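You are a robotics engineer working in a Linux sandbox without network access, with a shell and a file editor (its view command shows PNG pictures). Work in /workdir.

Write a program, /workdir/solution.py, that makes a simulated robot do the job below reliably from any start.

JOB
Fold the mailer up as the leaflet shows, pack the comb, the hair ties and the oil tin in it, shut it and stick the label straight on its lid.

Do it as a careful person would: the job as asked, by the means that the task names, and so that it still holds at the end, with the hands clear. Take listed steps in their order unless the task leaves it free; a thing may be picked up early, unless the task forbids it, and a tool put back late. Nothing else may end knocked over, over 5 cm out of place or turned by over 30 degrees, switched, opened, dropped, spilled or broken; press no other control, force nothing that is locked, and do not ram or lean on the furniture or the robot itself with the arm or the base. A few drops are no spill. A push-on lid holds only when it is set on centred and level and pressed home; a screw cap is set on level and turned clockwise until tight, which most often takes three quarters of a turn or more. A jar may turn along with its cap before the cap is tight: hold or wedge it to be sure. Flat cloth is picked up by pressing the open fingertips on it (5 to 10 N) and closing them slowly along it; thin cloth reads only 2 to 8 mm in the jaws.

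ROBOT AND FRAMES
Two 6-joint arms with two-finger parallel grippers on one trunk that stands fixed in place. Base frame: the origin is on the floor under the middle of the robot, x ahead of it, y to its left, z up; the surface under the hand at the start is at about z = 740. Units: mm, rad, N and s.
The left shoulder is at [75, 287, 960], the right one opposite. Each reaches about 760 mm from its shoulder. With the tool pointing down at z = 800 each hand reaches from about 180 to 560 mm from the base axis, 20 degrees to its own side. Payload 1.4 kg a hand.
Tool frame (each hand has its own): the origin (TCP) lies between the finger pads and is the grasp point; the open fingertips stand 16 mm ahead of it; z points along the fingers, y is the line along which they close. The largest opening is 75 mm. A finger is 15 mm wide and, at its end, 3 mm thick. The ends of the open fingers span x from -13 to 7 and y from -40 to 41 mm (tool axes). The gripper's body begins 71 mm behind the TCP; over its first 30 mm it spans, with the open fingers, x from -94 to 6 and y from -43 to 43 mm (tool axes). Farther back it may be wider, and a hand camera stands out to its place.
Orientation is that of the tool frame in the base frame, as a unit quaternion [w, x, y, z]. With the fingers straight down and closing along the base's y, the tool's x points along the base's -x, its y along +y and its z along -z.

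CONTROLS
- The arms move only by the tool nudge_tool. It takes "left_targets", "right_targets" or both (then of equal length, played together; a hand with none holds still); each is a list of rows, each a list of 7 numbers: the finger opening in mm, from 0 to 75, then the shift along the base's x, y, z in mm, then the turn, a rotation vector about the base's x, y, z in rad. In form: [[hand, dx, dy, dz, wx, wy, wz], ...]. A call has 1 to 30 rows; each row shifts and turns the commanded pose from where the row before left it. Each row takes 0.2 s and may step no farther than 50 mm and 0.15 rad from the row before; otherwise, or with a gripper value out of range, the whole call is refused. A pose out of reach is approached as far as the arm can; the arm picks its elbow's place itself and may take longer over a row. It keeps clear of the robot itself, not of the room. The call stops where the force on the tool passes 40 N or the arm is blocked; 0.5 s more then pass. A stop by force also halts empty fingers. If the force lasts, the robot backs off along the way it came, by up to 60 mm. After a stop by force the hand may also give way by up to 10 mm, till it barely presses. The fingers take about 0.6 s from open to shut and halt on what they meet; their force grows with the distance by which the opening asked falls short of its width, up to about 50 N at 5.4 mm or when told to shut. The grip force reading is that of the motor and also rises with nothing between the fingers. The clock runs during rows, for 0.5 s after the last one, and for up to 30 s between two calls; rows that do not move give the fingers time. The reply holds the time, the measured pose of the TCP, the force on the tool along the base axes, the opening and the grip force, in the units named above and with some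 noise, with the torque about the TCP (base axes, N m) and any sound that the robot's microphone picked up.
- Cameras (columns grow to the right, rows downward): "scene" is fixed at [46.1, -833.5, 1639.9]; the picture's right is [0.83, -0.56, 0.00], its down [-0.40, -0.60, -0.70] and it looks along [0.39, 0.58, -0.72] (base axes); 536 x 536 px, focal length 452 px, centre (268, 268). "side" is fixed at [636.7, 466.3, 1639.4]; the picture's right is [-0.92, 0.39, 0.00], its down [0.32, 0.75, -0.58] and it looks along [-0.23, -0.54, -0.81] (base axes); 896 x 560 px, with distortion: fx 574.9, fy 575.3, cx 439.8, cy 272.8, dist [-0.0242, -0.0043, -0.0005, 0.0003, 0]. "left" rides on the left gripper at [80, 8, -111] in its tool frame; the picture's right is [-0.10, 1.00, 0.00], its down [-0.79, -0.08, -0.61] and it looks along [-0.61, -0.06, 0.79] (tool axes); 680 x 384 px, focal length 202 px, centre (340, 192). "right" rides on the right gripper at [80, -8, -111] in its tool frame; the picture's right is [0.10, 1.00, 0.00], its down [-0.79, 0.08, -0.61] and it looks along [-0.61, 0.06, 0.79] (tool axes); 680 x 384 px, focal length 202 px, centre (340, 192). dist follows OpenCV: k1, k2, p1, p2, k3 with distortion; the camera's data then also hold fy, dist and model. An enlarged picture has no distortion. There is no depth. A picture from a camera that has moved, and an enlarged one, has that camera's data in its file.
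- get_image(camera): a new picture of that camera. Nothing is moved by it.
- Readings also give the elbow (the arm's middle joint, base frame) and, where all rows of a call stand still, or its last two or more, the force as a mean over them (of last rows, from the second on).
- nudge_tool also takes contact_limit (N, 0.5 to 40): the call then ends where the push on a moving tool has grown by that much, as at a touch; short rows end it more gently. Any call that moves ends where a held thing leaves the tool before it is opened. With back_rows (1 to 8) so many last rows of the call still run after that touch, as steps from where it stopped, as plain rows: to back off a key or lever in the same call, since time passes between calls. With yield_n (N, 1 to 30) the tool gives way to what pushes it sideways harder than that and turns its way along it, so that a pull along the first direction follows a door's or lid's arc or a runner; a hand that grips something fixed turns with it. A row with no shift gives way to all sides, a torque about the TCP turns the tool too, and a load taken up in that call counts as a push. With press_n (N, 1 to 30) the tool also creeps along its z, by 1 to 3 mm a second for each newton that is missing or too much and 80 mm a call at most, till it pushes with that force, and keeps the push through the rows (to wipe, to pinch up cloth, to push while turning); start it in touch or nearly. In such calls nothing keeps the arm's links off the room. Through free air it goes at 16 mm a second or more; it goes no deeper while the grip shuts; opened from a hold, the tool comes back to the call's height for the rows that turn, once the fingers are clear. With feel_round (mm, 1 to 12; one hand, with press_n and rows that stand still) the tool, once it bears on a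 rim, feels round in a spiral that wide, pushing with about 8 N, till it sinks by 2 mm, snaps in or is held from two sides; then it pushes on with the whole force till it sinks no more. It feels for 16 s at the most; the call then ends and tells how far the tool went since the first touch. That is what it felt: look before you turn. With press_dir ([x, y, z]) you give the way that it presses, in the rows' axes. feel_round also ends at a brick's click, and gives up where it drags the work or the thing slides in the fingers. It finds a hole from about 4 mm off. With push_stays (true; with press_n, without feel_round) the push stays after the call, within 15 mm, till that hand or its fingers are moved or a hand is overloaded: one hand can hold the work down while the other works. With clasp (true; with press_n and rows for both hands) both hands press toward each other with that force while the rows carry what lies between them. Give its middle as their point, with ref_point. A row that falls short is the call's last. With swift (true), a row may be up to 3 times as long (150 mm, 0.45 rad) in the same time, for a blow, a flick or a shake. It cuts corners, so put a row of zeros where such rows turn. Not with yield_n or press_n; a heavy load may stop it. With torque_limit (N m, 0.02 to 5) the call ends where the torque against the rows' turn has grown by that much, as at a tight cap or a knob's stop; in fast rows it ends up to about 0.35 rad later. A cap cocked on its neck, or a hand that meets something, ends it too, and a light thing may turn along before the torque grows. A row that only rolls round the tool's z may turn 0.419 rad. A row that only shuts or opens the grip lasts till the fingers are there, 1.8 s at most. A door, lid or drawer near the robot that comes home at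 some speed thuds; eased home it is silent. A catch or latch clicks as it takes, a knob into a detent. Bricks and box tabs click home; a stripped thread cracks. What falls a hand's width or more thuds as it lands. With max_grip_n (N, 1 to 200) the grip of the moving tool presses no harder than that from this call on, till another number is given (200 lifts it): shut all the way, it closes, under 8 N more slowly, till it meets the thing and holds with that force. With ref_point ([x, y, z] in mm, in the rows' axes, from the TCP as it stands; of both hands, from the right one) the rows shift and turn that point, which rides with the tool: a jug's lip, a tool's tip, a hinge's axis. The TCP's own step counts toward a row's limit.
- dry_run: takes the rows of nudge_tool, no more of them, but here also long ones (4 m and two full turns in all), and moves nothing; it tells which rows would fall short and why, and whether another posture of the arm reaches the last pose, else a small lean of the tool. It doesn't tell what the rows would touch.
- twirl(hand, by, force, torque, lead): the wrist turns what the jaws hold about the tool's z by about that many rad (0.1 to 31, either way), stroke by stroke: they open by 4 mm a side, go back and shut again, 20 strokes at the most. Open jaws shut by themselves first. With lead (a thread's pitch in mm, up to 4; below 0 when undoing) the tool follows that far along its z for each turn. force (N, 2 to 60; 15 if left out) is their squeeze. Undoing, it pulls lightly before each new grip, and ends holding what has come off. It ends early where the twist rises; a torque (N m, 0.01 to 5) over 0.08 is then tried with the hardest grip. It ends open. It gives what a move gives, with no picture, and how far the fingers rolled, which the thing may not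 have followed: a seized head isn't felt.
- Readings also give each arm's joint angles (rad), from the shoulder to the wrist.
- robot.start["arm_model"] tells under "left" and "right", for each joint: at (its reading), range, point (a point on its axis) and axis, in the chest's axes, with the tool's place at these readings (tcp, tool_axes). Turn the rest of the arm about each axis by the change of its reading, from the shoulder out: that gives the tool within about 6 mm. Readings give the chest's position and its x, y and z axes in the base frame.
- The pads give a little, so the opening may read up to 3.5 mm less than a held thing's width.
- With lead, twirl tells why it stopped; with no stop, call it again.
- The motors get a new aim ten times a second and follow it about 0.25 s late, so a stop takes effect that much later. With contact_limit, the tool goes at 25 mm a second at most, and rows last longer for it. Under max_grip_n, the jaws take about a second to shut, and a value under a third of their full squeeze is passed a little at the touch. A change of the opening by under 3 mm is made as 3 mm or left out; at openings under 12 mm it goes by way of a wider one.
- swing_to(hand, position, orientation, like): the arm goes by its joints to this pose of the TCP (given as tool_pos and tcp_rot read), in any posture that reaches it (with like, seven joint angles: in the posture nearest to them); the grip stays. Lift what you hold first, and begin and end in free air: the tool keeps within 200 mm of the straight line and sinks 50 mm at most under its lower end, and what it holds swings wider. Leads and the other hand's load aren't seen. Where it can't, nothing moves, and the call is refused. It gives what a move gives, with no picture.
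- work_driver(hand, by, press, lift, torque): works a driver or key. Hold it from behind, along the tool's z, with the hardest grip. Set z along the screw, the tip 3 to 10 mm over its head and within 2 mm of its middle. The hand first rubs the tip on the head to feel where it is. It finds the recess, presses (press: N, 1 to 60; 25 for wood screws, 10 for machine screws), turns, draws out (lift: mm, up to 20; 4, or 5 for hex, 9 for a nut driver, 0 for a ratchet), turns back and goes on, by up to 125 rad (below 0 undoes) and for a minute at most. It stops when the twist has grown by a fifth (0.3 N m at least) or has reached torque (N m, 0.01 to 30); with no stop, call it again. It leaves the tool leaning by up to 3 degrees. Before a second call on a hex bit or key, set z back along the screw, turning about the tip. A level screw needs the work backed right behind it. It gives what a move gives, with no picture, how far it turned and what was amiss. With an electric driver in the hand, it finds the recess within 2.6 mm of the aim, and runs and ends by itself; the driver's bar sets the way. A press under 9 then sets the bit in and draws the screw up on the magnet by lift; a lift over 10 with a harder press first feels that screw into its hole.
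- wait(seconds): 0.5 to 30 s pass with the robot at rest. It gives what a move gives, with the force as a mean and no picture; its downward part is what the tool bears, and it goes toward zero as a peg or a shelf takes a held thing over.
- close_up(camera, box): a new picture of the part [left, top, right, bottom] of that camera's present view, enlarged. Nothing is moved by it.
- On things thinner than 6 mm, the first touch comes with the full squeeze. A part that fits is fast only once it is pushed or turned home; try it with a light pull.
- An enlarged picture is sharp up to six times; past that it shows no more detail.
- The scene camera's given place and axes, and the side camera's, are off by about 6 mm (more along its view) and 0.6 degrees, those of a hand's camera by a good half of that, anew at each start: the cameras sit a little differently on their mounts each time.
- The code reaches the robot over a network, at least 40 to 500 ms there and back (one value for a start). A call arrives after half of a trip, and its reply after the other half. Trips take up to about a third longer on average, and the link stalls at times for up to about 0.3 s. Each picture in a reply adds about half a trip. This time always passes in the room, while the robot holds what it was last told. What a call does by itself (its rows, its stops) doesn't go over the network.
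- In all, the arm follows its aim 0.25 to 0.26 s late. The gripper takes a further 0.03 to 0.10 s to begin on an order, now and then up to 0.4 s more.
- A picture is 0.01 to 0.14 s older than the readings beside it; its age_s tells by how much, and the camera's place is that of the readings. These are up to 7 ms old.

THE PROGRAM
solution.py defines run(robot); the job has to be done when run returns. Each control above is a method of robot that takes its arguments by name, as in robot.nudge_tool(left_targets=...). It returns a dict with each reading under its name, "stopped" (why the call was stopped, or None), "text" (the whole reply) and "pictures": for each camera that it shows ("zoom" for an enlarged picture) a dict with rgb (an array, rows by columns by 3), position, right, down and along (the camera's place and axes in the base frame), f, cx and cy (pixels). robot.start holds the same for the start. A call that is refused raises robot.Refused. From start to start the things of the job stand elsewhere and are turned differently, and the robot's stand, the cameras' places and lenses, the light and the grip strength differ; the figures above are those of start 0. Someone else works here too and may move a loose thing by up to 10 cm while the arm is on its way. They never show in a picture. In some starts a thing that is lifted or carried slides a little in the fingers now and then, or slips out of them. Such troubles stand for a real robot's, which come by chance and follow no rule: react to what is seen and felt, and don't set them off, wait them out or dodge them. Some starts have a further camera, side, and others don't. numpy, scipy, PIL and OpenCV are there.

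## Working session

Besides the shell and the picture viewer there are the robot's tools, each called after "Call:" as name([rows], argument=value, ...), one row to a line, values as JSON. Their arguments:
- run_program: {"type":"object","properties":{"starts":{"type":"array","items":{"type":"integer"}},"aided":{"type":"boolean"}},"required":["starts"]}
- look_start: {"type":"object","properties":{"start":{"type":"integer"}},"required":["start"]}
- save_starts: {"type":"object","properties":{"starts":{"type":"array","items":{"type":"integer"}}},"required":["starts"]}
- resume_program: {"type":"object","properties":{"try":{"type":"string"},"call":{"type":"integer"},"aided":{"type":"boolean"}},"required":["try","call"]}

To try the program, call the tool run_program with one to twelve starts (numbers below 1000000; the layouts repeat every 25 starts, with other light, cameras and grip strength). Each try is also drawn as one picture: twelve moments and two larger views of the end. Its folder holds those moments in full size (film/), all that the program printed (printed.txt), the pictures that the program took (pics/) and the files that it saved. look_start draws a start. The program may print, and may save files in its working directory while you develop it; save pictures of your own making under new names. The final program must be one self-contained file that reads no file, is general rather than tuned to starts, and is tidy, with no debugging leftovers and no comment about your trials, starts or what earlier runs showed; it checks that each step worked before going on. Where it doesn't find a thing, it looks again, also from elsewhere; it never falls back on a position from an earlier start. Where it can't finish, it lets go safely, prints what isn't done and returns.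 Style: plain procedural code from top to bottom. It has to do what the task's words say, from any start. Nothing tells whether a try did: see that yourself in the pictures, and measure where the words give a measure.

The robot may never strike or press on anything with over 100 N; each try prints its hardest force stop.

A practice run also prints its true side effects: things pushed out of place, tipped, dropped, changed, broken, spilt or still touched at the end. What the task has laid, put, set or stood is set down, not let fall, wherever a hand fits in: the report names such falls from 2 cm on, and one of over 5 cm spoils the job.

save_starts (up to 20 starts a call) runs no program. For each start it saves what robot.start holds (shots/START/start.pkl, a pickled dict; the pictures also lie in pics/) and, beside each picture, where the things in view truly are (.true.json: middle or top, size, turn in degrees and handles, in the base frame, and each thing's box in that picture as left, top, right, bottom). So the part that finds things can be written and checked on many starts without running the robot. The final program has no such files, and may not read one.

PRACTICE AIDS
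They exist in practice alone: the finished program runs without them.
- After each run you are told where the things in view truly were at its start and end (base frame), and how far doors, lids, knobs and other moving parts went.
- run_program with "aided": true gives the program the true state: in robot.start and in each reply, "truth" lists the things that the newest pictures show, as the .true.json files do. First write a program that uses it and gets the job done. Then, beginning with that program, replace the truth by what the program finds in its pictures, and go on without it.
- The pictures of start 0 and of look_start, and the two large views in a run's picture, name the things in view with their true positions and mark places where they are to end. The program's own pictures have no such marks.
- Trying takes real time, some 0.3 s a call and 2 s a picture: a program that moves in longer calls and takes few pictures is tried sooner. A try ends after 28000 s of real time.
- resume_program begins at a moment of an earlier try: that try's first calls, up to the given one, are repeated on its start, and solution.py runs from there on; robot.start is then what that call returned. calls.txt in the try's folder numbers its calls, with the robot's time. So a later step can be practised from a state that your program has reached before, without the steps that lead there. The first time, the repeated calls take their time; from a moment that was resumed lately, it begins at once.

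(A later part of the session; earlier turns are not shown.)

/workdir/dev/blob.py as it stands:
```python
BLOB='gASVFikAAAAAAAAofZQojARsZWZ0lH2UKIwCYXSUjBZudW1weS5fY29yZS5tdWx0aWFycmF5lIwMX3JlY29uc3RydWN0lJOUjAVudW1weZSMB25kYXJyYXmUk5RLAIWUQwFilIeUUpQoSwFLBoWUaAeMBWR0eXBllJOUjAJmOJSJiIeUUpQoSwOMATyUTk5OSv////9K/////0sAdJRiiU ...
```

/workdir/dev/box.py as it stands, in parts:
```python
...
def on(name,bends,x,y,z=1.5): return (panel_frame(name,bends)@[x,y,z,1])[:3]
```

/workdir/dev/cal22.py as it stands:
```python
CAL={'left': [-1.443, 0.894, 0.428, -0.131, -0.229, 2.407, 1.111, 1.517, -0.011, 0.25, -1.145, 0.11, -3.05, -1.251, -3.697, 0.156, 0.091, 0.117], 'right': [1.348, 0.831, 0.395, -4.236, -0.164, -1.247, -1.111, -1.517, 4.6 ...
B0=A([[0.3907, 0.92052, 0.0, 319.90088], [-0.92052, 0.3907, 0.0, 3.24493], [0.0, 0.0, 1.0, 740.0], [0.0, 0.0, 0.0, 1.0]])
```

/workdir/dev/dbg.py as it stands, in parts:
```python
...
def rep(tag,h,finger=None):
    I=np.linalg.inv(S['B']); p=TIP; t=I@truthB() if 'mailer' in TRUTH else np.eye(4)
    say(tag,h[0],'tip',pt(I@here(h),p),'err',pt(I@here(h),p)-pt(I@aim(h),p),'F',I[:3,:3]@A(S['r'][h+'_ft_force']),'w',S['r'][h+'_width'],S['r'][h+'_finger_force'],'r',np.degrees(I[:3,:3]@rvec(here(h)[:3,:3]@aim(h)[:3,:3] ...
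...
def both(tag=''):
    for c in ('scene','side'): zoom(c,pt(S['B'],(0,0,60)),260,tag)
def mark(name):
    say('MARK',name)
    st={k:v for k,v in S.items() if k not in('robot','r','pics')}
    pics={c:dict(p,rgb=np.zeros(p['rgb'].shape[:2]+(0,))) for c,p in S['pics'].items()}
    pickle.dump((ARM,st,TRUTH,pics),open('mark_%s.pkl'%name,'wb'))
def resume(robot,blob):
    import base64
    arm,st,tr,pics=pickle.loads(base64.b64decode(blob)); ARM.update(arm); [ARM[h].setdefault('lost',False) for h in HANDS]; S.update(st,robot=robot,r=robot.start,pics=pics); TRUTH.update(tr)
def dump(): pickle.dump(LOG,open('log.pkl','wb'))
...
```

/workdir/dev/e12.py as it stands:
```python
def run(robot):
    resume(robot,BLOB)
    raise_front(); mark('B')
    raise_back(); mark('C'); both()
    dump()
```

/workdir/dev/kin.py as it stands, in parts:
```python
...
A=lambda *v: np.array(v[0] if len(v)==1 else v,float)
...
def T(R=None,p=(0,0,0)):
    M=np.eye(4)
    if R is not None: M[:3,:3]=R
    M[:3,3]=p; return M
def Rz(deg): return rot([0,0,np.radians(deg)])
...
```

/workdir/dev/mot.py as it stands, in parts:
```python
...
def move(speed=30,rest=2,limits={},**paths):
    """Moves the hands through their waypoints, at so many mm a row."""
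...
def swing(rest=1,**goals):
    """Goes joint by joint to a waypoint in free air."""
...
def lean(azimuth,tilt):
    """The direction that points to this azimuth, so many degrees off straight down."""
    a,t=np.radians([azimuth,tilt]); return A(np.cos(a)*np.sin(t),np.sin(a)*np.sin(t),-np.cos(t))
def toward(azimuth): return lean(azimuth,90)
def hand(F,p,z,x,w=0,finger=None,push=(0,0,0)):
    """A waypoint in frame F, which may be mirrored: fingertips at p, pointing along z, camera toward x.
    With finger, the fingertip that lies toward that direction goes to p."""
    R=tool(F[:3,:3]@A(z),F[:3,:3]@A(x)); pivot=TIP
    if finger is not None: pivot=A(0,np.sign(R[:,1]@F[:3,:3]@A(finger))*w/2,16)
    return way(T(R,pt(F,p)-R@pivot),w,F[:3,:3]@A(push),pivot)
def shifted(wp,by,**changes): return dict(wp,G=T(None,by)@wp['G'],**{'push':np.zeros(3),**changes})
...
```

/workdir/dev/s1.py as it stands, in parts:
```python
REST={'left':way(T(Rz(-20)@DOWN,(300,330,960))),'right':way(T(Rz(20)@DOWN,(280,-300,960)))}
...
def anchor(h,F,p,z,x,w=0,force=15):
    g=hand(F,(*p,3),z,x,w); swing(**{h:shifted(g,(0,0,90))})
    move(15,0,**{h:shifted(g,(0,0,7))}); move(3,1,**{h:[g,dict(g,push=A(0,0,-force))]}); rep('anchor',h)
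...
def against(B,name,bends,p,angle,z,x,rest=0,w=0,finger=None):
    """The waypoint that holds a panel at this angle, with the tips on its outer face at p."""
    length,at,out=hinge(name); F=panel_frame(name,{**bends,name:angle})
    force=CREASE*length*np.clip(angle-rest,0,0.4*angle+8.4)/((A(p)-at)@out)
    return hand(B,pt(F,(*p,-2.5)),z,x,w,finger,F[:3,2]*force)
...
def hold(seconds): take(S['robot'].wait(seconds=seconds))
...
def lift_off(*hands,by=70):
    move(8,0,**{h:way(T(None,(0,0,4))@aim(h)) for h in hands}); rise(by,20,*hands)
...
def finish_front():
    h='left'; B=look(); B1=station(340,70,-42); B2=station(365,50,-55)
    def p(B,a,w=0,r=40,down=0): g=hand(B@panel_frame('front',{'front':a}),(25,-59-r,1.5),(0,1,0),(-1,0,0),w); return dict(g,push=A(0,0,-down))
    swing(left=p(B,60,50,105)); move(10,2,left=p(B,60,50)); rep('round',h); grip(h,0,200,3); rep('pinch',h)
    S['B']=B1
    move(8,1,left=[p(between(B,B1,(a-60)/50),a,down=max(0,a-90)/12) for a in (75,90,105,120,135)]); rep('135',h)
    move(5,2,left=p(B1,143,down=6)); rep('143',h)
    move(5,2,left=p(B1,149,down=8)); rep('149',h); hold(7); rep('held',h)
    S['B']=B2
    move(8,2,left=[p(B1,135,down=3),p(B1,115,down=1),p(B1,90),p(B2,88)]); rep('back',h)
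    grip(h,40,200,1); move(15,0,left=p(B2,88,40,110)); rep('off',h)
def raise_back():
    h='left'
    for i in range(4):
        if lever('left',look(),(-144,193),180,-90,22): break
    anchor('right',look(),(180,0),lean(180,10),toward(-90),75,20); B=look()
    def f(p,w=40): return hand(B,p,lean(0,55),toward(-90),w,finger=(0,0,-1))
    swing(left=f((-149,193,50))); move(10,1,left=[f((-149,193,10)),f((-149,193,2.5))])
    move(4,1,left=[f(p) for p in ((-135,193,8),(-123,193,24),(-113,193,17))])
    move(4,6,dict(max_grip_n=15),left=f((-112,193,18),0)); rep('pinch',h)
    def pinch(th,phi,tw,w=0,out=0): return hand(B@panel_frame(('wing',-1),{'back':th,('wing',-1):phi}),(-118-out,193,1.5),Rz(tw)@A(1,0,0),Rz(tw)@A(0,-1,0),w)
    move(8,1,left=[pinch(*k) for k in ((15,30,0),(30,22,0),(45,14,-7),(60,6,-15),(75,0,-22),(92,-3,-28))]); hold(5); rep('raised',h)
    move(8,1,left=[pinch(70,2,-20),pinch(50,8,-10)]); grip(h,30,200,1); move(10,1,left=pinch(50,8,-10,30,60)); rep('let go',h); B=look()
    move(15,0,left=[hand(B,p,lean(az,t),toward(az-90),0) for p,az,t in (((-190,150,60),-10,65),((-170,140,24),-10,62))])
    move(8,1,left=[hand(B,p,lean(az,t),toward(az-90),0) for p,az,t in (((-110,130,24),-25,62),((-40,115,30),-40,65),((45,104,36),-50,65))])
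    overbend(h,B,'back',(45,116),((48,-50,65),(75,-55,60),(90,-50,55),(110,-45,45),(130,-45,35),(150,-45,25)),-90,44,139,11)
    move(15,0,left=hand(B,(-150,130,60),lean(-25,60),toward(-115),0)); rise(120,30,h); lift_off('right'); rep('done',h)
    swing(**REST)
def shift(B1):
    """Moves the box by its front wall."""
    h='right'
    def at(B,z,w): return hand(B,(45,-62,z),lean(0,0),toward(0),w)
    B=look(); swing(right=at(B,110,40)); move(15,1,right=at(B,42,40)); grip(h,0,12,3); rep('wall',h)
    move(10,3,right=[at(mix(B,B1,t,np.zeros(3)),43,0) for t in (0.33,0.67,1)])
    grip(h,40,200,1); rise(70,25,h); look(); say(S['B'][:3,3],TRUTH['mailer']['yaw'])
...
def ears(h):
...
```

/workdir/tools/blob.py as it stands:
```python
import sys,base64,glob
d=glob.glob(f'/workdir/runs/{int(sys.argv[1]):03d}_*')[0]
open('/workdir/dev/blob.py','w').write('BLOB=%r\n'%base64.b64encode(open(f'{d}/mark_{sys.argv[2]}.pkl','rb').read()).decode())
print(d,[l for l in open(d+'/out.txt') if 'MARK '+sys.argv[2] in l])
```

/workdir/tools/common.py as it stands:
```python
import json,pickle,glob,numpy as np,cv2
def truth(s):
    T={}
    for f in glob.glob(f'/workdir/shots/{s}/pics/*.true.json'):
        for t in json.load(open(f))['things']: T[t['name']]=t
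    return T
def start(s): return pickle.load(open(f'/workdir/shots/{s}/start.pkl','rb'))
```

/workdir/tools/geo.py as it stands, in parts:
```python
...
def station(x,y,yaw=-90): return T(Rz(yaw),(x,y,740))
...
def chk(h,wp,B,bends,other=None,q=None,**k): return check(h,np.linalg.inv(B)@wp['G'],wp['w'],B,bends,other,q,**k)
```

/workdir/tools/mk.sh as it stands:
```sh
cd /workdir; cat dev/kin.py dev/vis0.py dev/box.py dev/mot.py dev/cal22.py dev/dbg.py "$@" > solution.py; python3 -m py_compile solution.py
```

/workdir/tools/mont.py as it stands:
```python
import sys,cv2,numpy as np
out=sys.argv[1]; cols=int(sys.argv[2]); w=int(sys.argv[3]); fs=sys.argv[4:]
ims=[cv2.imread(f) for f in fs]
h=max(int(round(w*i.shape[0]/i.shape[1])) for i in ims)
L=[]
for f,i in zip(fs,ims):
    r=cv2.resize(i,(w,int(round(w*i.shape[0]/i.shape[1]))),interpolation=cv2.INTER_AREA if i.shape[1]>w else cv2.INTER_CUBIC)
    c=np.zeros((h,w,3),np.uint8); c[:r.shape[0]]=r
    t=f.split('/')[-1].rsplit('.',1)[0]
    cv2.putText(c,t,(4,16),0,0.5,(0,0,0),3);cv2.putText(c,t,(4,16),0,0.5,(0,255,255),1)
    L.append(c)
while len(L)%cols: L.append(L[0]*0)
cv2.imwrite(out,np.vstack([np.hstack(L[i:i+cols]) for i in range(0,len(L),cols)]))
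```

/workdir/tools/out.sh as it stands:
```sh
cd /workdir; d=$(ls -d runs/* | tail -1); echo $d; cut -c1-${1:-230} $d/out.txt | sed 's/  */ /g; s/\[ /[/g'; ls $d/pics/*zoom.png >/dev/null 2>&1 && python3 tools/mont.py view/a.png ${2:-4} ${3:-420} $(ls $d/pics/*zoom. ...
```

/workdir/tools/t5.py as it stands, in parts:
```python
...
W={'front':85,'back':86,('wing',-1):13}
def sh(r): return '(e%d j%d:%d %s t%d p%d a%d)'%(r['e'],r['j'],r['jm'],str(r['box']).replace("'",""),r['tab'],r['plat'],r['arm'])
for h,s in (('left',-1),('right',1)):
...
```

```bash
cd /workdir; cat > tools/t7.py <<'E'
from geo import *
def sh(r): return '(e%d j%d:%d %s t%d p%d a%d)'%(r['e'],r['j'],r['jm'],str(r['box']).replace("'",""),r['tab'],r['plat'],r['arm'])
for st in ((365,50,-55),(355,50,-48)):
  B=station(*st); print(st)
  W={'front':85}
  an=chk('right',hand(B,(200,-5,3),lean(180,8),toward(-90),62),B,{**W,'back':142}); print('anchor',sh(an),sh(chk('right',hand(B,(200,-5,93),lean(180,8),toward(-90),62),B,W)),[chk('right',hand(B,(200,-5,3),lean(180,8),toward(-90),62),B,{**W,'back':a})['box'] for a in (90,110,130)])
  for a,az,t,dip in ((45,-50,66,.45),(60,-50,64,.3),(75,-52,60,.1),(90,-50,55,0),(110,-45,45,0),(130,-45,35,0),(143,-45,28,0)):
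    print(a,sh(chk('left',hand(B,on('back',{'back':a},55,116,-2.5),lean(az,t),toward(az-90)-(0,0,dip),0),B,{**W,'back':a},an['P'])))
  print([sh(chk('left',hand(B,p,lean(az,t),toward(az-90)-(0,0,dip),0),B,{**W,'back':42},an['P'])) for p,az,t,dip in (((-170,140,24),-10,62,0),((-110,130,24),-25,62,.2),((-40,118,28),-40,65,.45),((55,104,32),-50,66,.45))])
E
cd tools; python3 t7.py
```

```text
(365, 50, -55)
anchor (e0 j4:26 (14, (inner, 1), 18) t16 p232 a999) (e0 j4:9 (83, (front ear, 1), 18) t106 p244 a999) [(14, ('inner', 1), 18), (14, ('inner', 1), 18), (11, ('back ear', 1), 33)]
45 (e0 j4:17 (-2, lid, 111) t27 p210 a111)
60 (e0 j4:23 (-1, lid, 58) t38 p222 a106)
75 (e0 j4:24 (5, lid, 18) t50 p227 a98)
90 (e0 j5:33 (7, lid, 18) t61 p223 a88)
110 (e0 j5:44 (10, lid, 18) t65 p196 a73)
130 (e0 j4:49 (14, lid, 18) t59 p180 a54)
143 (e0 j4:48 (16, back, 18) t52 p171 a45)
['(e0 j5:26 (53, (back ear, -1), 18) t16 p81 a341)', '(e0 j5:26 (-1, (wing, -1), 68) t16 p132 a280)', '(e0 j5:24 (-1, lid, 64) t17 p202 a208)', '(e0 j4:17 (-4, lid, 111) t20 p206 a113)']
(355, 50, -48)
anchor (e0 j4:18 (14, (inner, 1), 18) t16 p213 a999) (e14 j4:0 (96, (front ear, 1), 18) t102 p204 a999) [(14, ('inner', 1), 18), (14, ('inner', 1), 18), (11, ('back ear', 1), 33)]
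45 (e0 j5:22 (-2, flap, 250) t27 p239 a111)
60 (e0 j5:24 (-1, lid, 58) t38 p225 a106)
75 (e0 j5:28 (5, lid, 18) t50 p215 a98)
90 (e0 j5:33 (7, lid, 18) t61 p198 a88)
110 (e0 j5:45 (10, lid, 18) t65 p175 a73)
130 (e0 j5:55 (14, lid, 18) t59 p163 a54)
143 (e0 j4:55 (16, back, 18) t52 p156 a45)
['(e0 j5:26 (53, (back ear, -1), 18) t16 p36 a341)', '(e0 j5:26 (-1, (wing, -1), 68) t16 p89 a280)', '(e0 j5:23 (-1, lid, 64) t17 p162 a208)', '(e0 j5:22 (-9, flap, 250) t20 p240 a113)']
```

```bash
cd /workdir; python3 - <<'E'
s=open('dev/s1.py').read()
s=s.replace("(180,0),lean(180,10),toward(-90),75,20)","(200,-5),lean(180,8),toward(-90),62,22)")
a=s.index("    move(8,1,left=[hand(B,p,lean(az,t),toward(az-90),0) for p,az,t in (((-110"); b=s.index("    move(15,0,left=hand(B,(-150,130,60)")
s=s[:a]+'''    move(10,1,left=[hand(B,p,lean(az,t),toward(az-90)-(0,0,dip),0) for p,az,t,dip in (((-110,130,24),-25,62,.2),((-40,118,28),-40,65,.45),((55,104,32),-50,66,.45))]); rep('under',h)
    plan=A((45,-50,66,.45),(60,-50,64,.3),(75,-52,60,.1),(90,-50,55,0),(110,-45,45,0),(130,-45,35,0),(150,-45,25,0))
    def g(a,rest=44,down=0):
        az,tilt,dip=(np.interp(a,plan[:,0],plan[:,i]) for i in (1,2,3))
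        g=against(B,'back',{},(55,116),a,lean(az,tilt),toward(az-90)-(0,0,dip),rest)
        return dict(g,push=g['push']-A(0,0,down))
    for a in (60,80,100,120,139): move(6,1,left=[g(a-10),g(a,down=max(0,a-110)/12)]); rep('push %d'%a,h)
    move(6,2,left=g(143,down=13)); rep('press',h); hold(8); rep('held',h)
    move(10,1,left=[g(a,85) for a in (130,115,100,85,70)]); rep('back',h)
'''+s[b:]
s=s.replace("hand(B,(-150,130,60),lean(-25,60),toward(-115),0)); rise","hand(B,(-150,140,60),lean(-25,60),toward(-115),0)); rise")
open('dev/s1.py','w').write(s)
E
python3 tools/blob.py 37 A; tools/mk.sh dev/blob.py dev/s1.py dev/e12.py
```

```text
/workdir/runs/037_start22 ['33/83 MARK A\n']
```

Call:
resume_program(try="037_start22", call=33, aided=true)

```text
start 22: the program ran to its end; ended at 333 s after 83 calls; force stops 0; side effects: kit box left front ear is still touched; picture: runs/038_start22/film.png
truly, at the start (base frame, mm): mailer middle [313.0, -4.0, 741.0], turned -68.0 degrees; comb middle [619.0, 320.0, 748.0], turned 14.0 degrees; mailer inside top [317.0, -2.0, 743.0], turned -68.0 degrees; hair ties middle [435.0, 397.0, 748.0], turned 43.0 degrees; oil tin middle [360.0, 240.0, 749.0], turned -49.0 degrees; label middle [412.0, -304.0, 815.0], turned -96.0 degrees; mailer front wall middle [228.0, -37.0, 741.0], turned to 0.0 degrees (shut 90.0, open 0.0); mailer left inner wall middle [239.0, 184.0, 741.0], turned to 0.0 degrees (shut 90.0, open 0.0); mailer left back ear middle [352.0, 142.0, 741.0], turned to 0.0 degrees (shut 90.0, open 0.0); mailer left wall top middle [252.0, 152.0, 741.0], turned to 0.0 degrees (shut 90.0, open 0.0); mailer right front ear middle [274.0, -149.0, 741.0], turned to -0.0 degrees (shut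 90.0, open 0.0); mailer left outer wall middle [265.0, 118.0, 741.0], turned to -0.0 degrees (shut 90.0, open 0.0); mailer left front ear middle [185.0, 76.0, 741.0], turned to -0.0 degrees (shut 90.0, open 0.0); mailer right outer wall middle [362.0, -125.0, 741.0], turned to -0.0 degrees (shut 90.0, open 0.0); mailer left lid wing middle [442.0, 167.0, 741.0], turned to 0.0 degrees (shut 90.0, open 0.0); mailer back wall middle [399.0, 30.0, 741.0], turned to -0.0 degrees (shut 90.0, open 0.0)
truly, at the end (base frame, mm): mailer middle [308.0, 2.0, 742.0], turned -39.0 degrees; comb middle [494.0, 479.0, 748.0], turned 19.0 degrees; mailer inside top [311.0, 5.0, 743.0], turned -39.0 degrees; hair ties middle [332.0, 512.0, 748.0], turned 29.0 degrees; oil tin middle [222.0, 462.0, 749.0], turned -8.0 degrees; label middle [412.0, -304.0, 815.0], turned -96.0 degrees; mailer left lid wing middle [314.0, 185.0, 828.0], turned to 4.4 degrees (shut 90.0, open 0.0); mailer tuck flap middle [439.0, 163.0, 888.0], turned to 0.5 degrees (shut 90.0, open 0.0); label feeder middle [454.0, -308.0, 777.0], turned -96.0 degrees; mailer lid middle [401.0, 116.0, 826.0], turned to 3.5 degrees (shut 90.0, open 0.0); mailer left back ear middle [266.0, 142.0, 763.0], turned to 0.2 degrees (shut 90.0, open 0.0); mailer right front ear middle [360.0, -126.0, 772.0], turned to -10.0 degrees (shut 90.0, open 0.0); mailer front wall middle [269.0, -47.0, 774.0], turned to 83.9 degrees (shut 90.0, open 0.0); mailer left inner wall middle [151.0, 129.0, 742.0], turned to -0.0 degrees (shut 90.0, open 0.0); mailer back wall middle [361.0, 66.0, 764.0], turned to 42.3 degrees (shut 90.0, open 0.0); mailer left wall top middle [179.0, 107.0, 742.0], turned to 0.1 degrees (shut 90.0, open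 0.0)
truly, parts that move: mailer front wall turns from 90 (shut) to 0 (open) degrees: 0 at the start, 0 to 146.5 on the way, 83.9 at the end; mailer left inner wall turns from 90 (shut) to 0 (open) degrees: 0 at the start, 0 to 0 on the way, -0 at the end; mailer left back ear turns from 90 (shut) to 0 (open) degrees: 0 at the start, 0 to 0.2 on the way, 0.2 at the end; mailer left wall top turns from 90 (shut) to 0 (open) degrees: 0 at the start, 0 to 0.1 on the way, 0.1 at the end; mailer right front ear turns from 90 (shut) to 0 (open) degrees: -0 at the start, -23.4 to -0 on the way, -10 at the end; mailer left outer wall turns from 90 (shut) to 0 (open) degrees: -0 at the start, -0 to 0.1 on the way, -0 at the end; mailer left front ear turns from 90 (shut) to 0 (open) degrees: -0 at the start, -23.4 to -0 on the way, -10.1 at the end; mailer right outer wall turns from 90 (shut) to 0 (open) degrees: -0 at the start, -1.6 to 2.1 on the way, -0.1 at the end
```

```bash
cd /workdir; tools/out.sh 200 2 600
```

```text
runs/038_start22
37/95 shut l tip [0.4 -97.7 -0.3] err [0.3 -3.3 -0.4] F [1.7 0.2 12.4] w 55.3 5.4 r [-2.4 0.1 0.5] B [-0. -6. 0.] 
38/99 slow l tip [0.6 -95.2 2.4] err [0.6 -3.1 -1.1] F [-1.5 -0.9 8.4] w 53.3 15.7 r [-0.3 0.1 0.6] B [-0. -6. 0.] fw=4
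40/112 rolled l tip [-0.2 -84.1 21.1] err [-0.2 -1.1 -1.1] F [-3.1 -2.8 12.5] w 52.9 14.1 r [0.4 0.8 -0.2] B [-0. -6. 0.] fw=48
42/117 up l tip [-1.7 -94.9 50.7] err [-1.7 -0.6 1.3] F [-0.1 0.7 -1.3] w 74.9 0.0 r [0.2 0.7 -0.3] B [-0. -6. 0.] fw=24
45/124 anchor l tip [47.4 40.6 0.7] err [-2.6 0.6 -2.3] F [1.5 1.9 21.4] w 0.0 44.2 r [0.3 1.2 0.3] B [0. 0. 0.] fw=24
47/132 under r tip [79.4 -120.4 16.1] err [1.4 -3.3 -1.9] F [0.6 -2.4 1.8] w 0.0 43.8 r [-0.9 -0.2 -0.1] B [0. 0. 0.] fw=24
48/133 push 40 r tip [78.4 -110. 31.3] err [0.4 -4.7 -3.8] F [-0.2 -2. -2.1] w 0.0 43.7 r [-1.6 0.3 -0.1] B [0. 0. 0.] fw=38
49/135 push 60 r tip [78.3 -100.4 42. ] err [0.3 -9.4 -6.9] F [-0.5 -5.2 -1.4] w 0.0 43.5 r [-2.3 -0.1 0.2] B [0. 0. 0.] fw=50
50/137 push 80 r tip [78.2 -80.9 51. ] err [0.2 -8. -5.9] F [0. -6.6 1.3] w 0.0 43.6 r [-2.1 -0.5 0.1] B [0. 0. 0.] fw=69
51/138 push 100 r tip [78.6 -57.1 54.5] err [0.6 -4. -3.8] F [-1.9 -5.7 1.2] w 0.0 43.8 r [-1.1 -0.2 -0.2] B [0. 0. 0.] fw=95
56/156 off r tip [231.3 -270.2 204.2] err [0.6 0.3 0.2] F [-0.9 0.3 -2.1] w 0.0 43.8 r [0.1 -0.2 0.1] B [0. 0. 0.] fw=54
56/156 MARK A2
58/161 round l tip [26.4 -80.2 34. ] err [1.5 -1.2 -2.1] F [0.5 -0.6 0.2] w 50.2 0.1 r [0. 0.1 0.1] B [0. 0. 0.] fw=54
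59/163 pinch l tip [26.4 -77.2 35. ] err [1.6 1.8 -1.2] F [0.4 -2.5 4.3] w 2.3 56.8 r [0.8 0.1 0.1] B [2. 2. 0.] fw=58
60/169 135 l tip [28.3 -24.5 31.1] err [3.3 6.3 1.3] F [-2.5 0.1 6.2] w 2.3 56.7 r [1.4 -0.1 0.3] B [4. 10. -0.] fw=133
61/171 143 l tip [28.4 -20.8 27. ] err [3.4 6.2 1.4] F [-3.3 -0. 8. ] w 2.3 56.8 r [1.4 -0.2 0.1] B [4. 10. -0.] fw=140 lfe=-6 rfe=-6
62/172 149 l tip [28.1 -18.1 23.5] err [3.1 6.6 1.4] F [-2.3 1. 11.7] w 2.5 56.9 r [1.9 -0.2 -0.3] B [4. 10. -1.] fw=145 lfe=-17 rfe=-17
63/180 held l tip [28.4 -17.4 22.3] err [3.4 7.3 0.2] F [-1. 1.5 10.2] w 2.3 56.9 r [1.8 -0.4 -0.3] B [4. 10. -1.] fw=146 lfe=-23 rfe=-23
64/186 back l tip [26.2 -60.8 42.3] err [1.2 -0.3 0.8] F [-4.7 -0.1 -0.4] w 2.3 56.3 r [0.3 0.2 0.3] B [0. 2. -0.] fw=87 lfe=-10 rfe=-10
66/188 off l tip [29.6 -61.6 111.7] err [4.6 1.2 0.3] F [0.2 -1.5 -1.3] w 40.3 0.1 r [0.4 -0.9 0.1] B [-0. 1. -0.] fw=87 lfe=-10 rfe=-10
66/188 MARK B
72/204 shut l tip [-118.1 192.7 -0.3] err [-3.7 -0.2 -0.4] F [-0.6 -0.5 14.9] w 62.5 9.1 r [0.4 2.4 0.1] B [-2. 1. 1.] fw~87 lfe~-10 rfe~-10
73/208 slow l tip [-116.9 191.6 1.6] err [-2.4 -1.4 -2. ] F [-2.6 -2.3 12.5] w 62.3 8.1 r [-0.8 0.7 0. ] B [-2. 1. 1.] fw~87 lfe~-10 llw=4 rfe~-10
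74/211 rolled l tip [-108.4 194.4 6.2] err [3.9 1.4 -8.5] F [-1.8 -1.4 10.3] w 22.3 0.0 r [0.7 -0.1 0.3] B [-3. 2. 1.] fw~87 lfe~-10 rfe~-10
76/216 up l tip [-115.8 192.5 49.5] err [-1.5 -0.5 0.1] F [2. 2.2 -0.2] w 74.5 0.2 r [-0.1 1.3 0.3] B [-5. 2. 1.] fw~87 lfe~-10 rfe~-10
81/228 shut l tip [-118.7 191.7 -0.4] err [-4.3 -1.3 -0.5] F [-1.2 -0.3 13.8] w 59.4 8.4 r [0.1 2.3 0.1] B [-2. 1. -0.] fw~87 lfe~-10 rfe~-10
82/232 slow l tip [-120. 191.2 2.3] err [-5.8 -1.8 -1.2] F [-1.8 -0.6 13.6] w 51.5 14.6 r [-1. 1.4 0. ] B [-2. 1. -0.] fw~87 lfe=-10 llw=5 rfe~-10
84/243 rolled l tip [-115.9 191.1 12.5] err [-7.5 -1.9 -0.2] F [-4.7 -1.9 13.2] w 51.1 12.0 r [-0.8 1.9 0.2] B [-2. 1. -0.] fw~87 lfe~-10 llw=27 rfe~-10
86/248 up l tip [-114.6 193.2 50.7] err [-0.3 0.2 1.3] F [2.2 2.7 -0.4] w 72.9 0.0 r [0.1 0.5 0.1] B [-0. 0. -1.] fw~87 lfe=-10 llw=11 rfe~-10
89/256 anchor r tip [200.5 -5.8 3.7] err [0.5 -0.8 0.7] F [-2.5 -0.8 25.7] w 61.2 0.2 r [-0.6 -1.6 -0.2] B [0. 0. 0.] fw~87 lfe~-10 llw=11 rfe=-10
93/267 pinch l tip [-109.6 192.3 18.4] err [2.4 -0.7 0.4] F [1.2 -0.9 0.4] w 2.2 42.7 r [-0.1 -0.3 -0.3] B [0. 0. 0.] fw~87 lfe~-10 llw=33 rbe=1 rfe=-10
96/281 raised l tip [-114. 55.9 139.1] err [4. -0. 3.7] F [3.2 2.4 -2. ] w 2.5 16.7 r [-0.4 -1. -0.5] B [-0. -11. 3.] fw~87 lfe~-10 llw=-6 lid=14 rbe=1 rfe=-10
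99/288 let go l tip [-176.3 137.3 111.2] err [0.8 1.9 -1.1] F [1.4 -0.9 -0.5] w 29.5 0.0 r [-0.3 0.4 0.2] B [-1. -10. 3.] bw~39 fw~87 lfe~-10 llw=5 lid=4 rbe=1 rfe=-10
101/297 under l tip [55.7 106.5 30.4] err [0.7 2.5 -1.6] F [-2.6 -3.3 1.2] w 0.0 41.9 r [0.8 -0.1 0.1] B [-0. -0. -0.] bw=46 fw~87 lfe~-10 llw=4 lid=5 rbe=1 rfe=-10
102/299 push 60 l tip [56. 91.3 48.9] err [1. 0.3 0.1] F [1.4 4.9 0.3] w 0.0 41.7 r [0. -0.5 -0.1] B [1. -1. -0.] bw=55 fw~87 lfe~-10 llw=4 lid=4 rbe=1 rfe=-10 riw=1 rwt=1
103/301 push 80 l tip [54.8 75.1 55.8] err [-0.2 2.2 -1.1] F [2.8 6.3 -2.4] w 0.0 41.9 r [0.3 -0.5 -0.1] B [1. -2. -0.] bw=72 fw=86 lfe~-10 llw~4 lid=4 rbe=1 rfe=-10 riw=2 row=-2 rwt=2
104/303 push 100 l tip [48.7 49.6 53.5] err [-6.3 -3.5 -4.8] F [0.8 6. -1.3] w 0.0 41.5 r [-0.9 1.8 -0.5] B [2. -29. 7.] bw=77 fw=86 lfe~-10 llw~4 lid=4 rbe=1 rfe=-10
105/304 push 120 l tip [45.4 30.4 44.2] err [-9.6 -3.6 -8.6] F [2.4 4.9 0.3] w 0.0 41.6 r [-0.3 2.6 -0.6] B [6. -52. 12.] bw=76 fw=86 lfe~-10 llw~4 lid=4 rbe=1 rfe=-10
106/306 push 139 l tip [45. 20. 31.2] err [-10. 1.4 -10.8] F [-1.1 1.9 0.6] w 0.0 41.3 r [0.9 2.4 -0.7] B [7. -58. 14.] bw=81 fw=85 lfe~-10 llw~4 lid=6 rbe=1 rfe=-10
107/308 press l tip [24.2 17.4 -0.1] err [-30.8 1.5 -39.1] F [0.8 2.4 4.9] w 0.0 41.7 r [2.9 8.2 -1. ] B [7. -58. 14.] bw=83 fw=84 lfe~-10 llw~4 lid=7 rbe=1 rfe=-10
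108/317 held l tip [25. 17.8 0.6] err [-30. 1.9 -38.4] F [0.9 2.7 4. ] w 0.0 41.8 r [3. 8. -1.] B [7. -58. 14.] bw=83 fw=84 lfe~-10 llw~4 lid=7 rbe=1 rfe=-10
109/320 back l tip [55.3 83.4 50.7] err [0.3 1.2 -3. ] F [-2.5 -4.4 1.5] w 0.0 41.7 r [0.5 0.7 0.1] B [7. -58. 14.] bw=45 fw~84 lfe~-10 llw~4 lid=4 rbe=1 rfe=-10 row=-1
113/329 done l tip [-148.9 139.1 183.2] err [1.1 -0.9 3.2] F [0.5 -1.2 -1.5] w 0.0 41.7 r [0.1 0.1 -0.1] B [7. -58. 14.] bw~45 fw~84 lfe~-10 llw=4 lid=4 rbe=1 rfe=-10
114/332 MARK C
```

```bash
cd /workdir
python3 - <<'E'
s=open('dev/s1.py').read()
s=s.replace("(200,-5),lean(180,8),toward(-90),62,22)","(199,-8),lean(0,0),toward(-90),58,25)")
s=s.replace("return dict(g,push=g['push']-A(0,0,down))\n    for a in (60","return dict(g,push=g['push']-A(0,0,down+np.interp(a,(60,90,120),(0,1.2,0))))\n    for a in (60")
s=s.replace("move(5,2,left=p(B1,149,down=8)); rep('149',h)","move(5,2,left=p(B1,146,down=7)); rep('146',h)")
s=s.replace("    move(5,2,left=p(B1,143,down=6)); rep('143',h)\n","")
s=s.replace("    g=hand(F,(*p,3),z,x,w); swing(**{h:shifted(g,(0,0,90))})","    g=hand(F,(*p,3),z,x,w); swing(**{h:shifted(g,(0,0,80))})")
open('dev/s1.py','w').write(s)
E
cat > dev/e12.py <<'E'
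def run(robot):
    resume(robot,BLOB)
    raise_back(); mark('C')
    shift(T(Rz(-90),(350,70,740))); swing(right=REST['right']); mark('D')
    ears('left'); lift_off('right'); swing(**REST); both(); mark('E')
    dump()
E
python3 tools/blob.py 38 B; tools/mk.sh dev/blob.py dev/s1.py dev/e12.py
```

```text
/workdir/runs/038_start22 ['66/188 MARK B\n']
```

Call:
resume_program(try="038_start22", call=66, aided=true)

```text
start 22: the program ran to its end; ended at 456 s after 93 calls; force stops 0; side effects: none; picture: runs/039_start22/film.png
truly, at the start (base frame, mm): mailer middle [313.0, -4.0, 741.0], turned -68.0 degrees; comb middle [619.0, 320.0, 748.0], turned 14.0 degrees; mailer inside top [317.0, -2.0, 743.0], turned -68.0 degrees; hair ties middle [435.0, 397.0, 748.0], turned 43.0 degrees; oil tin middle [360.0, 240.0, 749.0], turned -49.0 degrees; label middle [412.0, -304.0, 815.0], turned -96.0 degrees; mailer front wall middle [228.0, -37.0, 741.0], turned to 0.0 degrees (shut 90.0, open 0.0); mailer left inner wall middle [239.0, 184.0, 741.0], turned to 0.0 degrees (shut 90.0, open 0.0); mailer left back ear middle [352.0, 142.0, 741.0], turned to 0.0 degrees (shut 90.0, open 0.0); mailer left wall top middle [252.0, 152.0, 741.0], turned to 0.0 degrees (shut 90.0, open 0.0); mailer right front ear middle [274.0, -149.0, 741.0], turned to -0.0 degrees (shut 90.0, open 0.0); mailer left outer wall middle [265.0, 118.0, 741.0], turned to -0.0 degrees (shut 90.0, open 0.0); mailer left front ear middle [185.0, 76.0, 741.0], turned to -0.0 degrees (shut 90.0, open 0.0); mailer right outer wall middle [362.0, -125.0, 741.0], turned to -0.0 degrees (shut 90.0, open 0.0); mailer left lid wing middle [442.0, 167.0, 741.0], turned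 to 0.0 degrees (shut 90.0, open 0.0); mailer back wall middle [399.0, 30.0, 741.0], turned to -0.0 degrees (shut 90.0, open 0.0)
truly, at the end (base frame, mm): mailer middle [344.0, 63.0, 742.0], turned -92.0 degrees; comb middle [494.0, 479.0, 748.0], turned 19.0 degrees; mailer inside top [348.0, 63.0, 743.0], turned -92.0 degrees; hair ties middle [332.0, 512.0, 748.0], turned 29.0 degrees; oil tin middle [222.0, 462.0, 749.0], turned -8.0 degrees; label middle [412.0, -304.0, 815.0], turned -96.0 degrees; mailer left inner wall middle [351.0, 265.0, 742.0], turned to 0.4 degrees (shut 90.0, open 0.0); mailer left front ear middle [306.0, 169.0, 777.0], turned to 67.3 degrees (shut 90.0, open 0.0); mailer left wall top middle [350.0, 229.0, 742.0], turned to 0.7 degrees (shut 90.0, open 0.0); mailer left outer wall middle [349.0, 194.0, 742.0], turned to -0.0 degrees (shut 90.0, open 0.0); label feeder middle [454.0, -308.0, 777.0], turned -96.0 degrees; mailer right inner wall middle [337.0, -139.0, 742.0], turned to 0.3 degrees (shut 90.0, open 0.0); mailer left back ear middle [438.0, 181.0, 742.0], turned to 0.2 degrees (shut 90.0, open 0.0); mailer right wall top middle [338.0, -104.0, 742.0], turned to -0.3 degrees (shut 90.0, open 0.0); mailer right front ear middle [270.0, -56.0, 771.0], turned to -9.9 degrees (shut 90.0, open 0.0); mailer front wall middle [278.0, 65.0, 773.0], turned to 78.2 degrees (shut 90.0, open 0.0)
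truly, parts that move: mailer front wall turns from 90 (shut) to 0 (open) degrees: 0 at the start, 0 to 146.5 on the way, 78.2 at the end; mailer left inner wall turns from 90 (shut) to 0 (open) degrees: 0 at the start, 0 to 0.5 on the way, 0.4 at the end; mailer left back ear turns from 90 (shut) to 0 (open) degrees: 0 at the start, 0 to 0.2 on the way, 0.2 at the end; mailer left wall top turns from 90 (shut) to 0 (open) degrees: 0 at the start, 0 to 0.7 on the way, 0.7 at the end; mailer right front ear turns from 90 (shut) to 0 (open) degrees: -0 at the start, -23.4 to -0 on the way, -9.9 at the end; mailer left outer wall turns from 90 (shut) to 0 (open) degrees: -0 at the start, -1.6 to 0.1 on the way, -0 at the end; mailer left front ear turns from 90 (shut) to 0 (open) degrees: -0 at the start, -23.4 to 143.3 on the way, 67.3 at the end; mailer right outer wall turns from 90 (shut) to 0 (open) degrees: -0 at the start, -0.1 to 0.4 on the way, 0 at the end
```

```bash
cd /workdir; tools/out.sh 200 2 600
```

```text
runs/039_start22
70/202 shut l tip [-117.4 194.3 -0.8] err [-3. 1.3 -0.9] F [-1.2 -1.1 13.6] w 65.9 7.8 r [0.6 2.6 0.3] B [-2. 1. 1.] fw~87 lfe~-10 rfe~-10
71/205 slow l tip [-116.2 193.3 1.7] err [-1.7 0.3 -1.9] F [-2.9 -0.2 12.3] w 64.3 8.9 r [-0.4 0.7 0.1] B [-2. 1. 1.] fw~87 lfe~-10 llw=4 rfe~-10
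72/209 rolled l tip [-105.5 195.9 6. ] err [6.7 2.9 -9. ] F [-1. -0.7 8.8] w 22.3 0.1 r [1. -0.7 0.5] B [-4. 3. 1.] fw~87 lfe~-10 rfe~-10
74/213 up l tip [-116.4 192.4 49.8] err [-2.1 -0.6 0.4] F [2. 2.3 -0.1] w 75.1 0.1 r [-0.1 1.1 0.4] B [-3. 2. 1.] fw~87 lfe~-10 rfe~-10
79/226 shut l tip [-118.3 191.5 -0.9] err [-3.9 -1.5 -1. ] F [-0.6 -1.4 14.2] w 65.0 7.5 r [0.2 2.6 0.3] B [-1. -0. 1.] fw~87 lfe~-10 rfe~-10
80/229 slow l tip [-116.9 190.7 1.5] err [-2.4 -2.2 -2. ] F [-3.1 -2.3 13.3] w 63.4 7.7 r [-0.7 0.7 0.1] B [-1. -0. 1.] fw~87 lfe~-10 llw=4 rfe~-10
81/232 rolled l tip [-109.5 192.8 6.9] err [2.7 -0.2 -7.9] F [-2.2 -2.1 10.6] w 29.9 0.2 r [0. 0.2 0.2] B [-2. 2. 1.] fw~87 lfe~-10 rfe~-10
83/237 up l tip [-114. 193.7 50. ] err [0.4 0.7 0.6] F [2.4 2. -0.9] w 75.1 0.1 r [0.1 0.3 0. ] B [-2. 0. 1.] fw~87 lfe~-10 rfe~-10
90/252 shut l tip [-118.3 193.1 -0.5] err [-3.9 0.1 -0.6] F [-0.5 -1.7 13.1] w 62.5 8.9 r [0.3 2.4 0.4] B [-2. 1. -0.] fw~87 lfe~-10 rfe~-10
91/255 slow l tip [-116.6 191.7 1.6] err [-2.1 -1.3 -2. ] F [-2.9 -2.4 13.1] w 62.5 8.0 r [-0.8 0.4 0.2] B [-2. 1. -0.] fw~87 lfe~-10 llw=4 rfe~-10
92/258 rolled l tip [-108.5 192.9 7.3] err [3.7 -0.1 -7.4] F [-1.2 -1.6 10. ] w 31.3 0.0 r [0.3 -0.2 0.1] B [-3. 2. -0.] fw~87 lfe~-10 rfe~-10
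94/262 up l tip [-116.2 193.2 50. ] err [-1.8 0.2 0.6] F [2. 3.3 -0.4] w 75.1 0.1 r [0. 1.1 0.4] B [-3. 2. 1.] fw~87 lfe=-10 rfe~-10
98/274 shut l tip [-117.2 192.8 -0.3] err [-2.8 -0.2 -0.4] F [-0.1 0.5 14.4] w 61.9 7.6 r [0.4 2.4 0.3] B [-2. 0. -0.] fw~87 lfe~-10 rfe~-10
99/277 slow l tip [-115.9 191.8 1.6] err [-1.4 -1.2 -1.9] F [-2.5 -1.5 11.4] w 60.7 9.9 r [-0.4 0.3 0.1] B [-2. 0. -0.] fw~87 lfe~-10 llw=4 rfe~-10
100/280 rolled l tip [-106.5 193.4 7.5] err [5.8 0.4 -6.9] F [-1.4 -1. 9.2] w 31.3 0.0 r [0.4 -0.6 0.3] B [-4. 2. -0.] fw~87 lfe~-10 rfe~-10
102/285 up l tip [-115.4 192.8 50.6] err [-1.1 -0.2 1.2] F [2.3 2.8 -0.7] w 74.9 0.0 r [0.2 1.2 0.3] B [-4. 2. -0.] fw~87 lfe~-10 rfe~-10
105/293 anchor r tip [195.9 -9.1 -0.3] err [-3.1 -1.1 -3.3] F [0.1 -1.8 28.6] w 57.8 0.1 r [-0.1 0.3 -0.2] B [0. 0. -0.] fw~87 lfe~-10 rfe=-10
109/304 pinch l tip [-118.7 206.1 13.8] err [-6.7 13.1 -4.3] F [-0.9 -0.2 0.7] w 0.0 16.9 r [2.7 1.6 1.3] B [5. 11. -3.] fw~87 lfe~-10 llw=1 rfe=-10
112/318 raised l tip [-116.8 56.2 136.8] err [1.1 0.3 1.4] F [0.3 2.3 -0.6] w 0.0 17.2 r [0. 0.1 0. ] B [5. 11. -3.] fw~87 lfe=-10 llw~1 rfe=-10
115/325 let go l tip [-175.2 137.4 112. ] err [1.9 2. -0.3] F [0.6 0.1 -1.3] w 30.1 0.2 r [-0.1 0.6 0.1] B [5. 11. -3.] fw~87 lfe~-10 rfe=-10
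116/328 IK short left 5.7 [496.3 96.9 778.5] [9.9 93.1 13.6 86.3 24.7 -40.5]
117/334 under l tip [57.7 104.4 28.1] err [0.5 -1.8 -2.4] F [-2.5 -3.2 1.2] w 0.0 44.6 r [0.3 0.4 -0.1] B [0. 0. 0.] fw~87 lfe~-10 rfe=-10
118/336 push 60 l tip [57. 85.3 54.2] err [2. -5.7 5.3] F [3.1 4.1 -1.5] w 0.0 44.2 r [-1. -0. -0.4] B [0. 0. 0.] fw=86 lfe~-10 rfe=-10
119/338 push 80 l tip [55.6 61.2 58.1] err [0.7 -11.6 1.2] F [3.7 5. -1. ] w 0.0 43.7 r [-1.8 1. -0.8] B [0. 0. 0.] fw=86 lfe~-10 rfe=-10
120/340 push 100 l tip [52.4 35.6 56.7] err [-2.6 -17.4 -1.6] F [3.1 3.9 -1.7] w 0.0 43.7 r [-3. 2. -1.] B [0. 0. 0.] fw=86 lfe~-10 rfe=-10
121/342 push 120 l tip [47.9 14.5 45.5] err [-7.1 -19.5 -7.3] F [2.5 3.2 -0.9] w 0.0 43.9 r [-3. 2.8 -1.2] B [0. 0. 0.] fw=86 lfe~-10 rfe=-10
122/344 push 139 l tip [38.5 0.8 26.4] err [-16.5 -17.8 -15.5] F [2.7 1.4 -0.5] w 0.0 43.8 r [-2. 4.5 -1.1] B [-1. -1. 0.] fw=86 lfe=-10 rfe=-10
123/345 press l tip [21.8 11.5 5.6] err [-33.2 -4.4 -33.4] F [-1.3 0.6 1.7] w 0.0 43.7 r [2.8 8.8 -1.2] B [-1. -1. 0.] fw=86 lfe=-10 rfe=-10
124/354 held l tip [20.8 10. 4.9] err [-34.2 -5.9 -34.1] F [-0. 0.3 2.1] w 0.0 43.6 r [2.7 9. -1.3] B [-1. -1. 0.] fw=86 lfe=-10 rfe=-10
125/358 back l tip [54.5 81.1 49.1] err [-0.5 -1.1 -4.6] F [-2.7 -3.6 2.1] w 0.0 44.2 r [0.4 1.2 -0.1] B [-1. -1. 0.] fw=86 lfe~-10 rfe=-10
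129/366 done l tip [-147.7 138.9 183.6] err [2.3 -1.1 3.6] F [0. -0.6 -1.5] w 0.0 43.5 r [0.4 0.2 -0.1] B [-1. -1. 0.] fw=86 lfe~-10 rfe=-10
130/370 MARK C
133/381 wall r tip [43.3 -61.7 39.3] err [-1.7 0.3 -2.7] F [0.1 0.1 4.5] w 2.9 13.3 r [-0.2 0.1 -0. ] B [1. -1. -1.] fw=90 lfe=-10 rfe=-10
136/387 [348.7 70.8 740. ] -92.0
137/390 MARK D
140/396 anchor r tip [203.6 -9.8 2.1] err [-1.4 0.2 -0.9] F [-0.2 0.8 18.1] w 54.7 0.0 r [0.2 -0. -0.1] B [0. 0. 0.] fw=87 lfe~-10 rfe=-10
140/396 IK short left 39.1 [452.8 259.7 830.5] [-9.6 71.9 47. 86.3 36.9 -41.6]
144/411 back l tip [-105.6 17.9 31.3] err [0.7 -0.2 0.3] F [-1.6 2.7 -2. ] w 0.0 44.1 r [0.3 0.4 -0.1] B [0. 0. 0.] fw~87 lfe=-10 rfe=-10
145/414 off l tip [-181.4 51.4 47. ] err [2.8 1.9 -0.6] F [1.5 -3.5 1.6] w 0.0 43.6 r [0.5 0.2 0.3] B [0. 0. 0.] fw~87 lfe=-10 rfe=-10
149/429 front l tip [-107. -28.6 26.8] err [-0.8 -10.4 -4.2] F [-1.2 -2.4 1.4] w 0.0 44.2 r [-2.5 1. 0.5] B [-0. 1. 0.] fw=93 lfe=75 low=-2 rfe=-10
150/432 off l tip [-182.9 -47.2 47. ] err [1.4 2.3 -0.7] F [0.7 -0.1 -1. ] w 0.0 44.2 r [-0. 0.5 0.3] B [-0. 1. 0.] fw~93 lfe=42 rfe=-10
153/446 both l tip [-50. 4.5 30.8] err [8.6 4.6 4.8] F [-1.3 3.2 -0.2] w 66.4 0.1 r [1.6 -1.2 -0.7] B [-0. 1. 0.] fw=79 lfe=143 rfe=-10
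154/450 out l tip [-166.3 2. 26.4] err [2.2 2. 0.4] F [0. -1.7 0.9] w 30.4 0.1 r [-0.1 0. 0.2] B [-0. 1. 0.] fw~79 lfe=67 rfe=-10
159/456 MARK E
```

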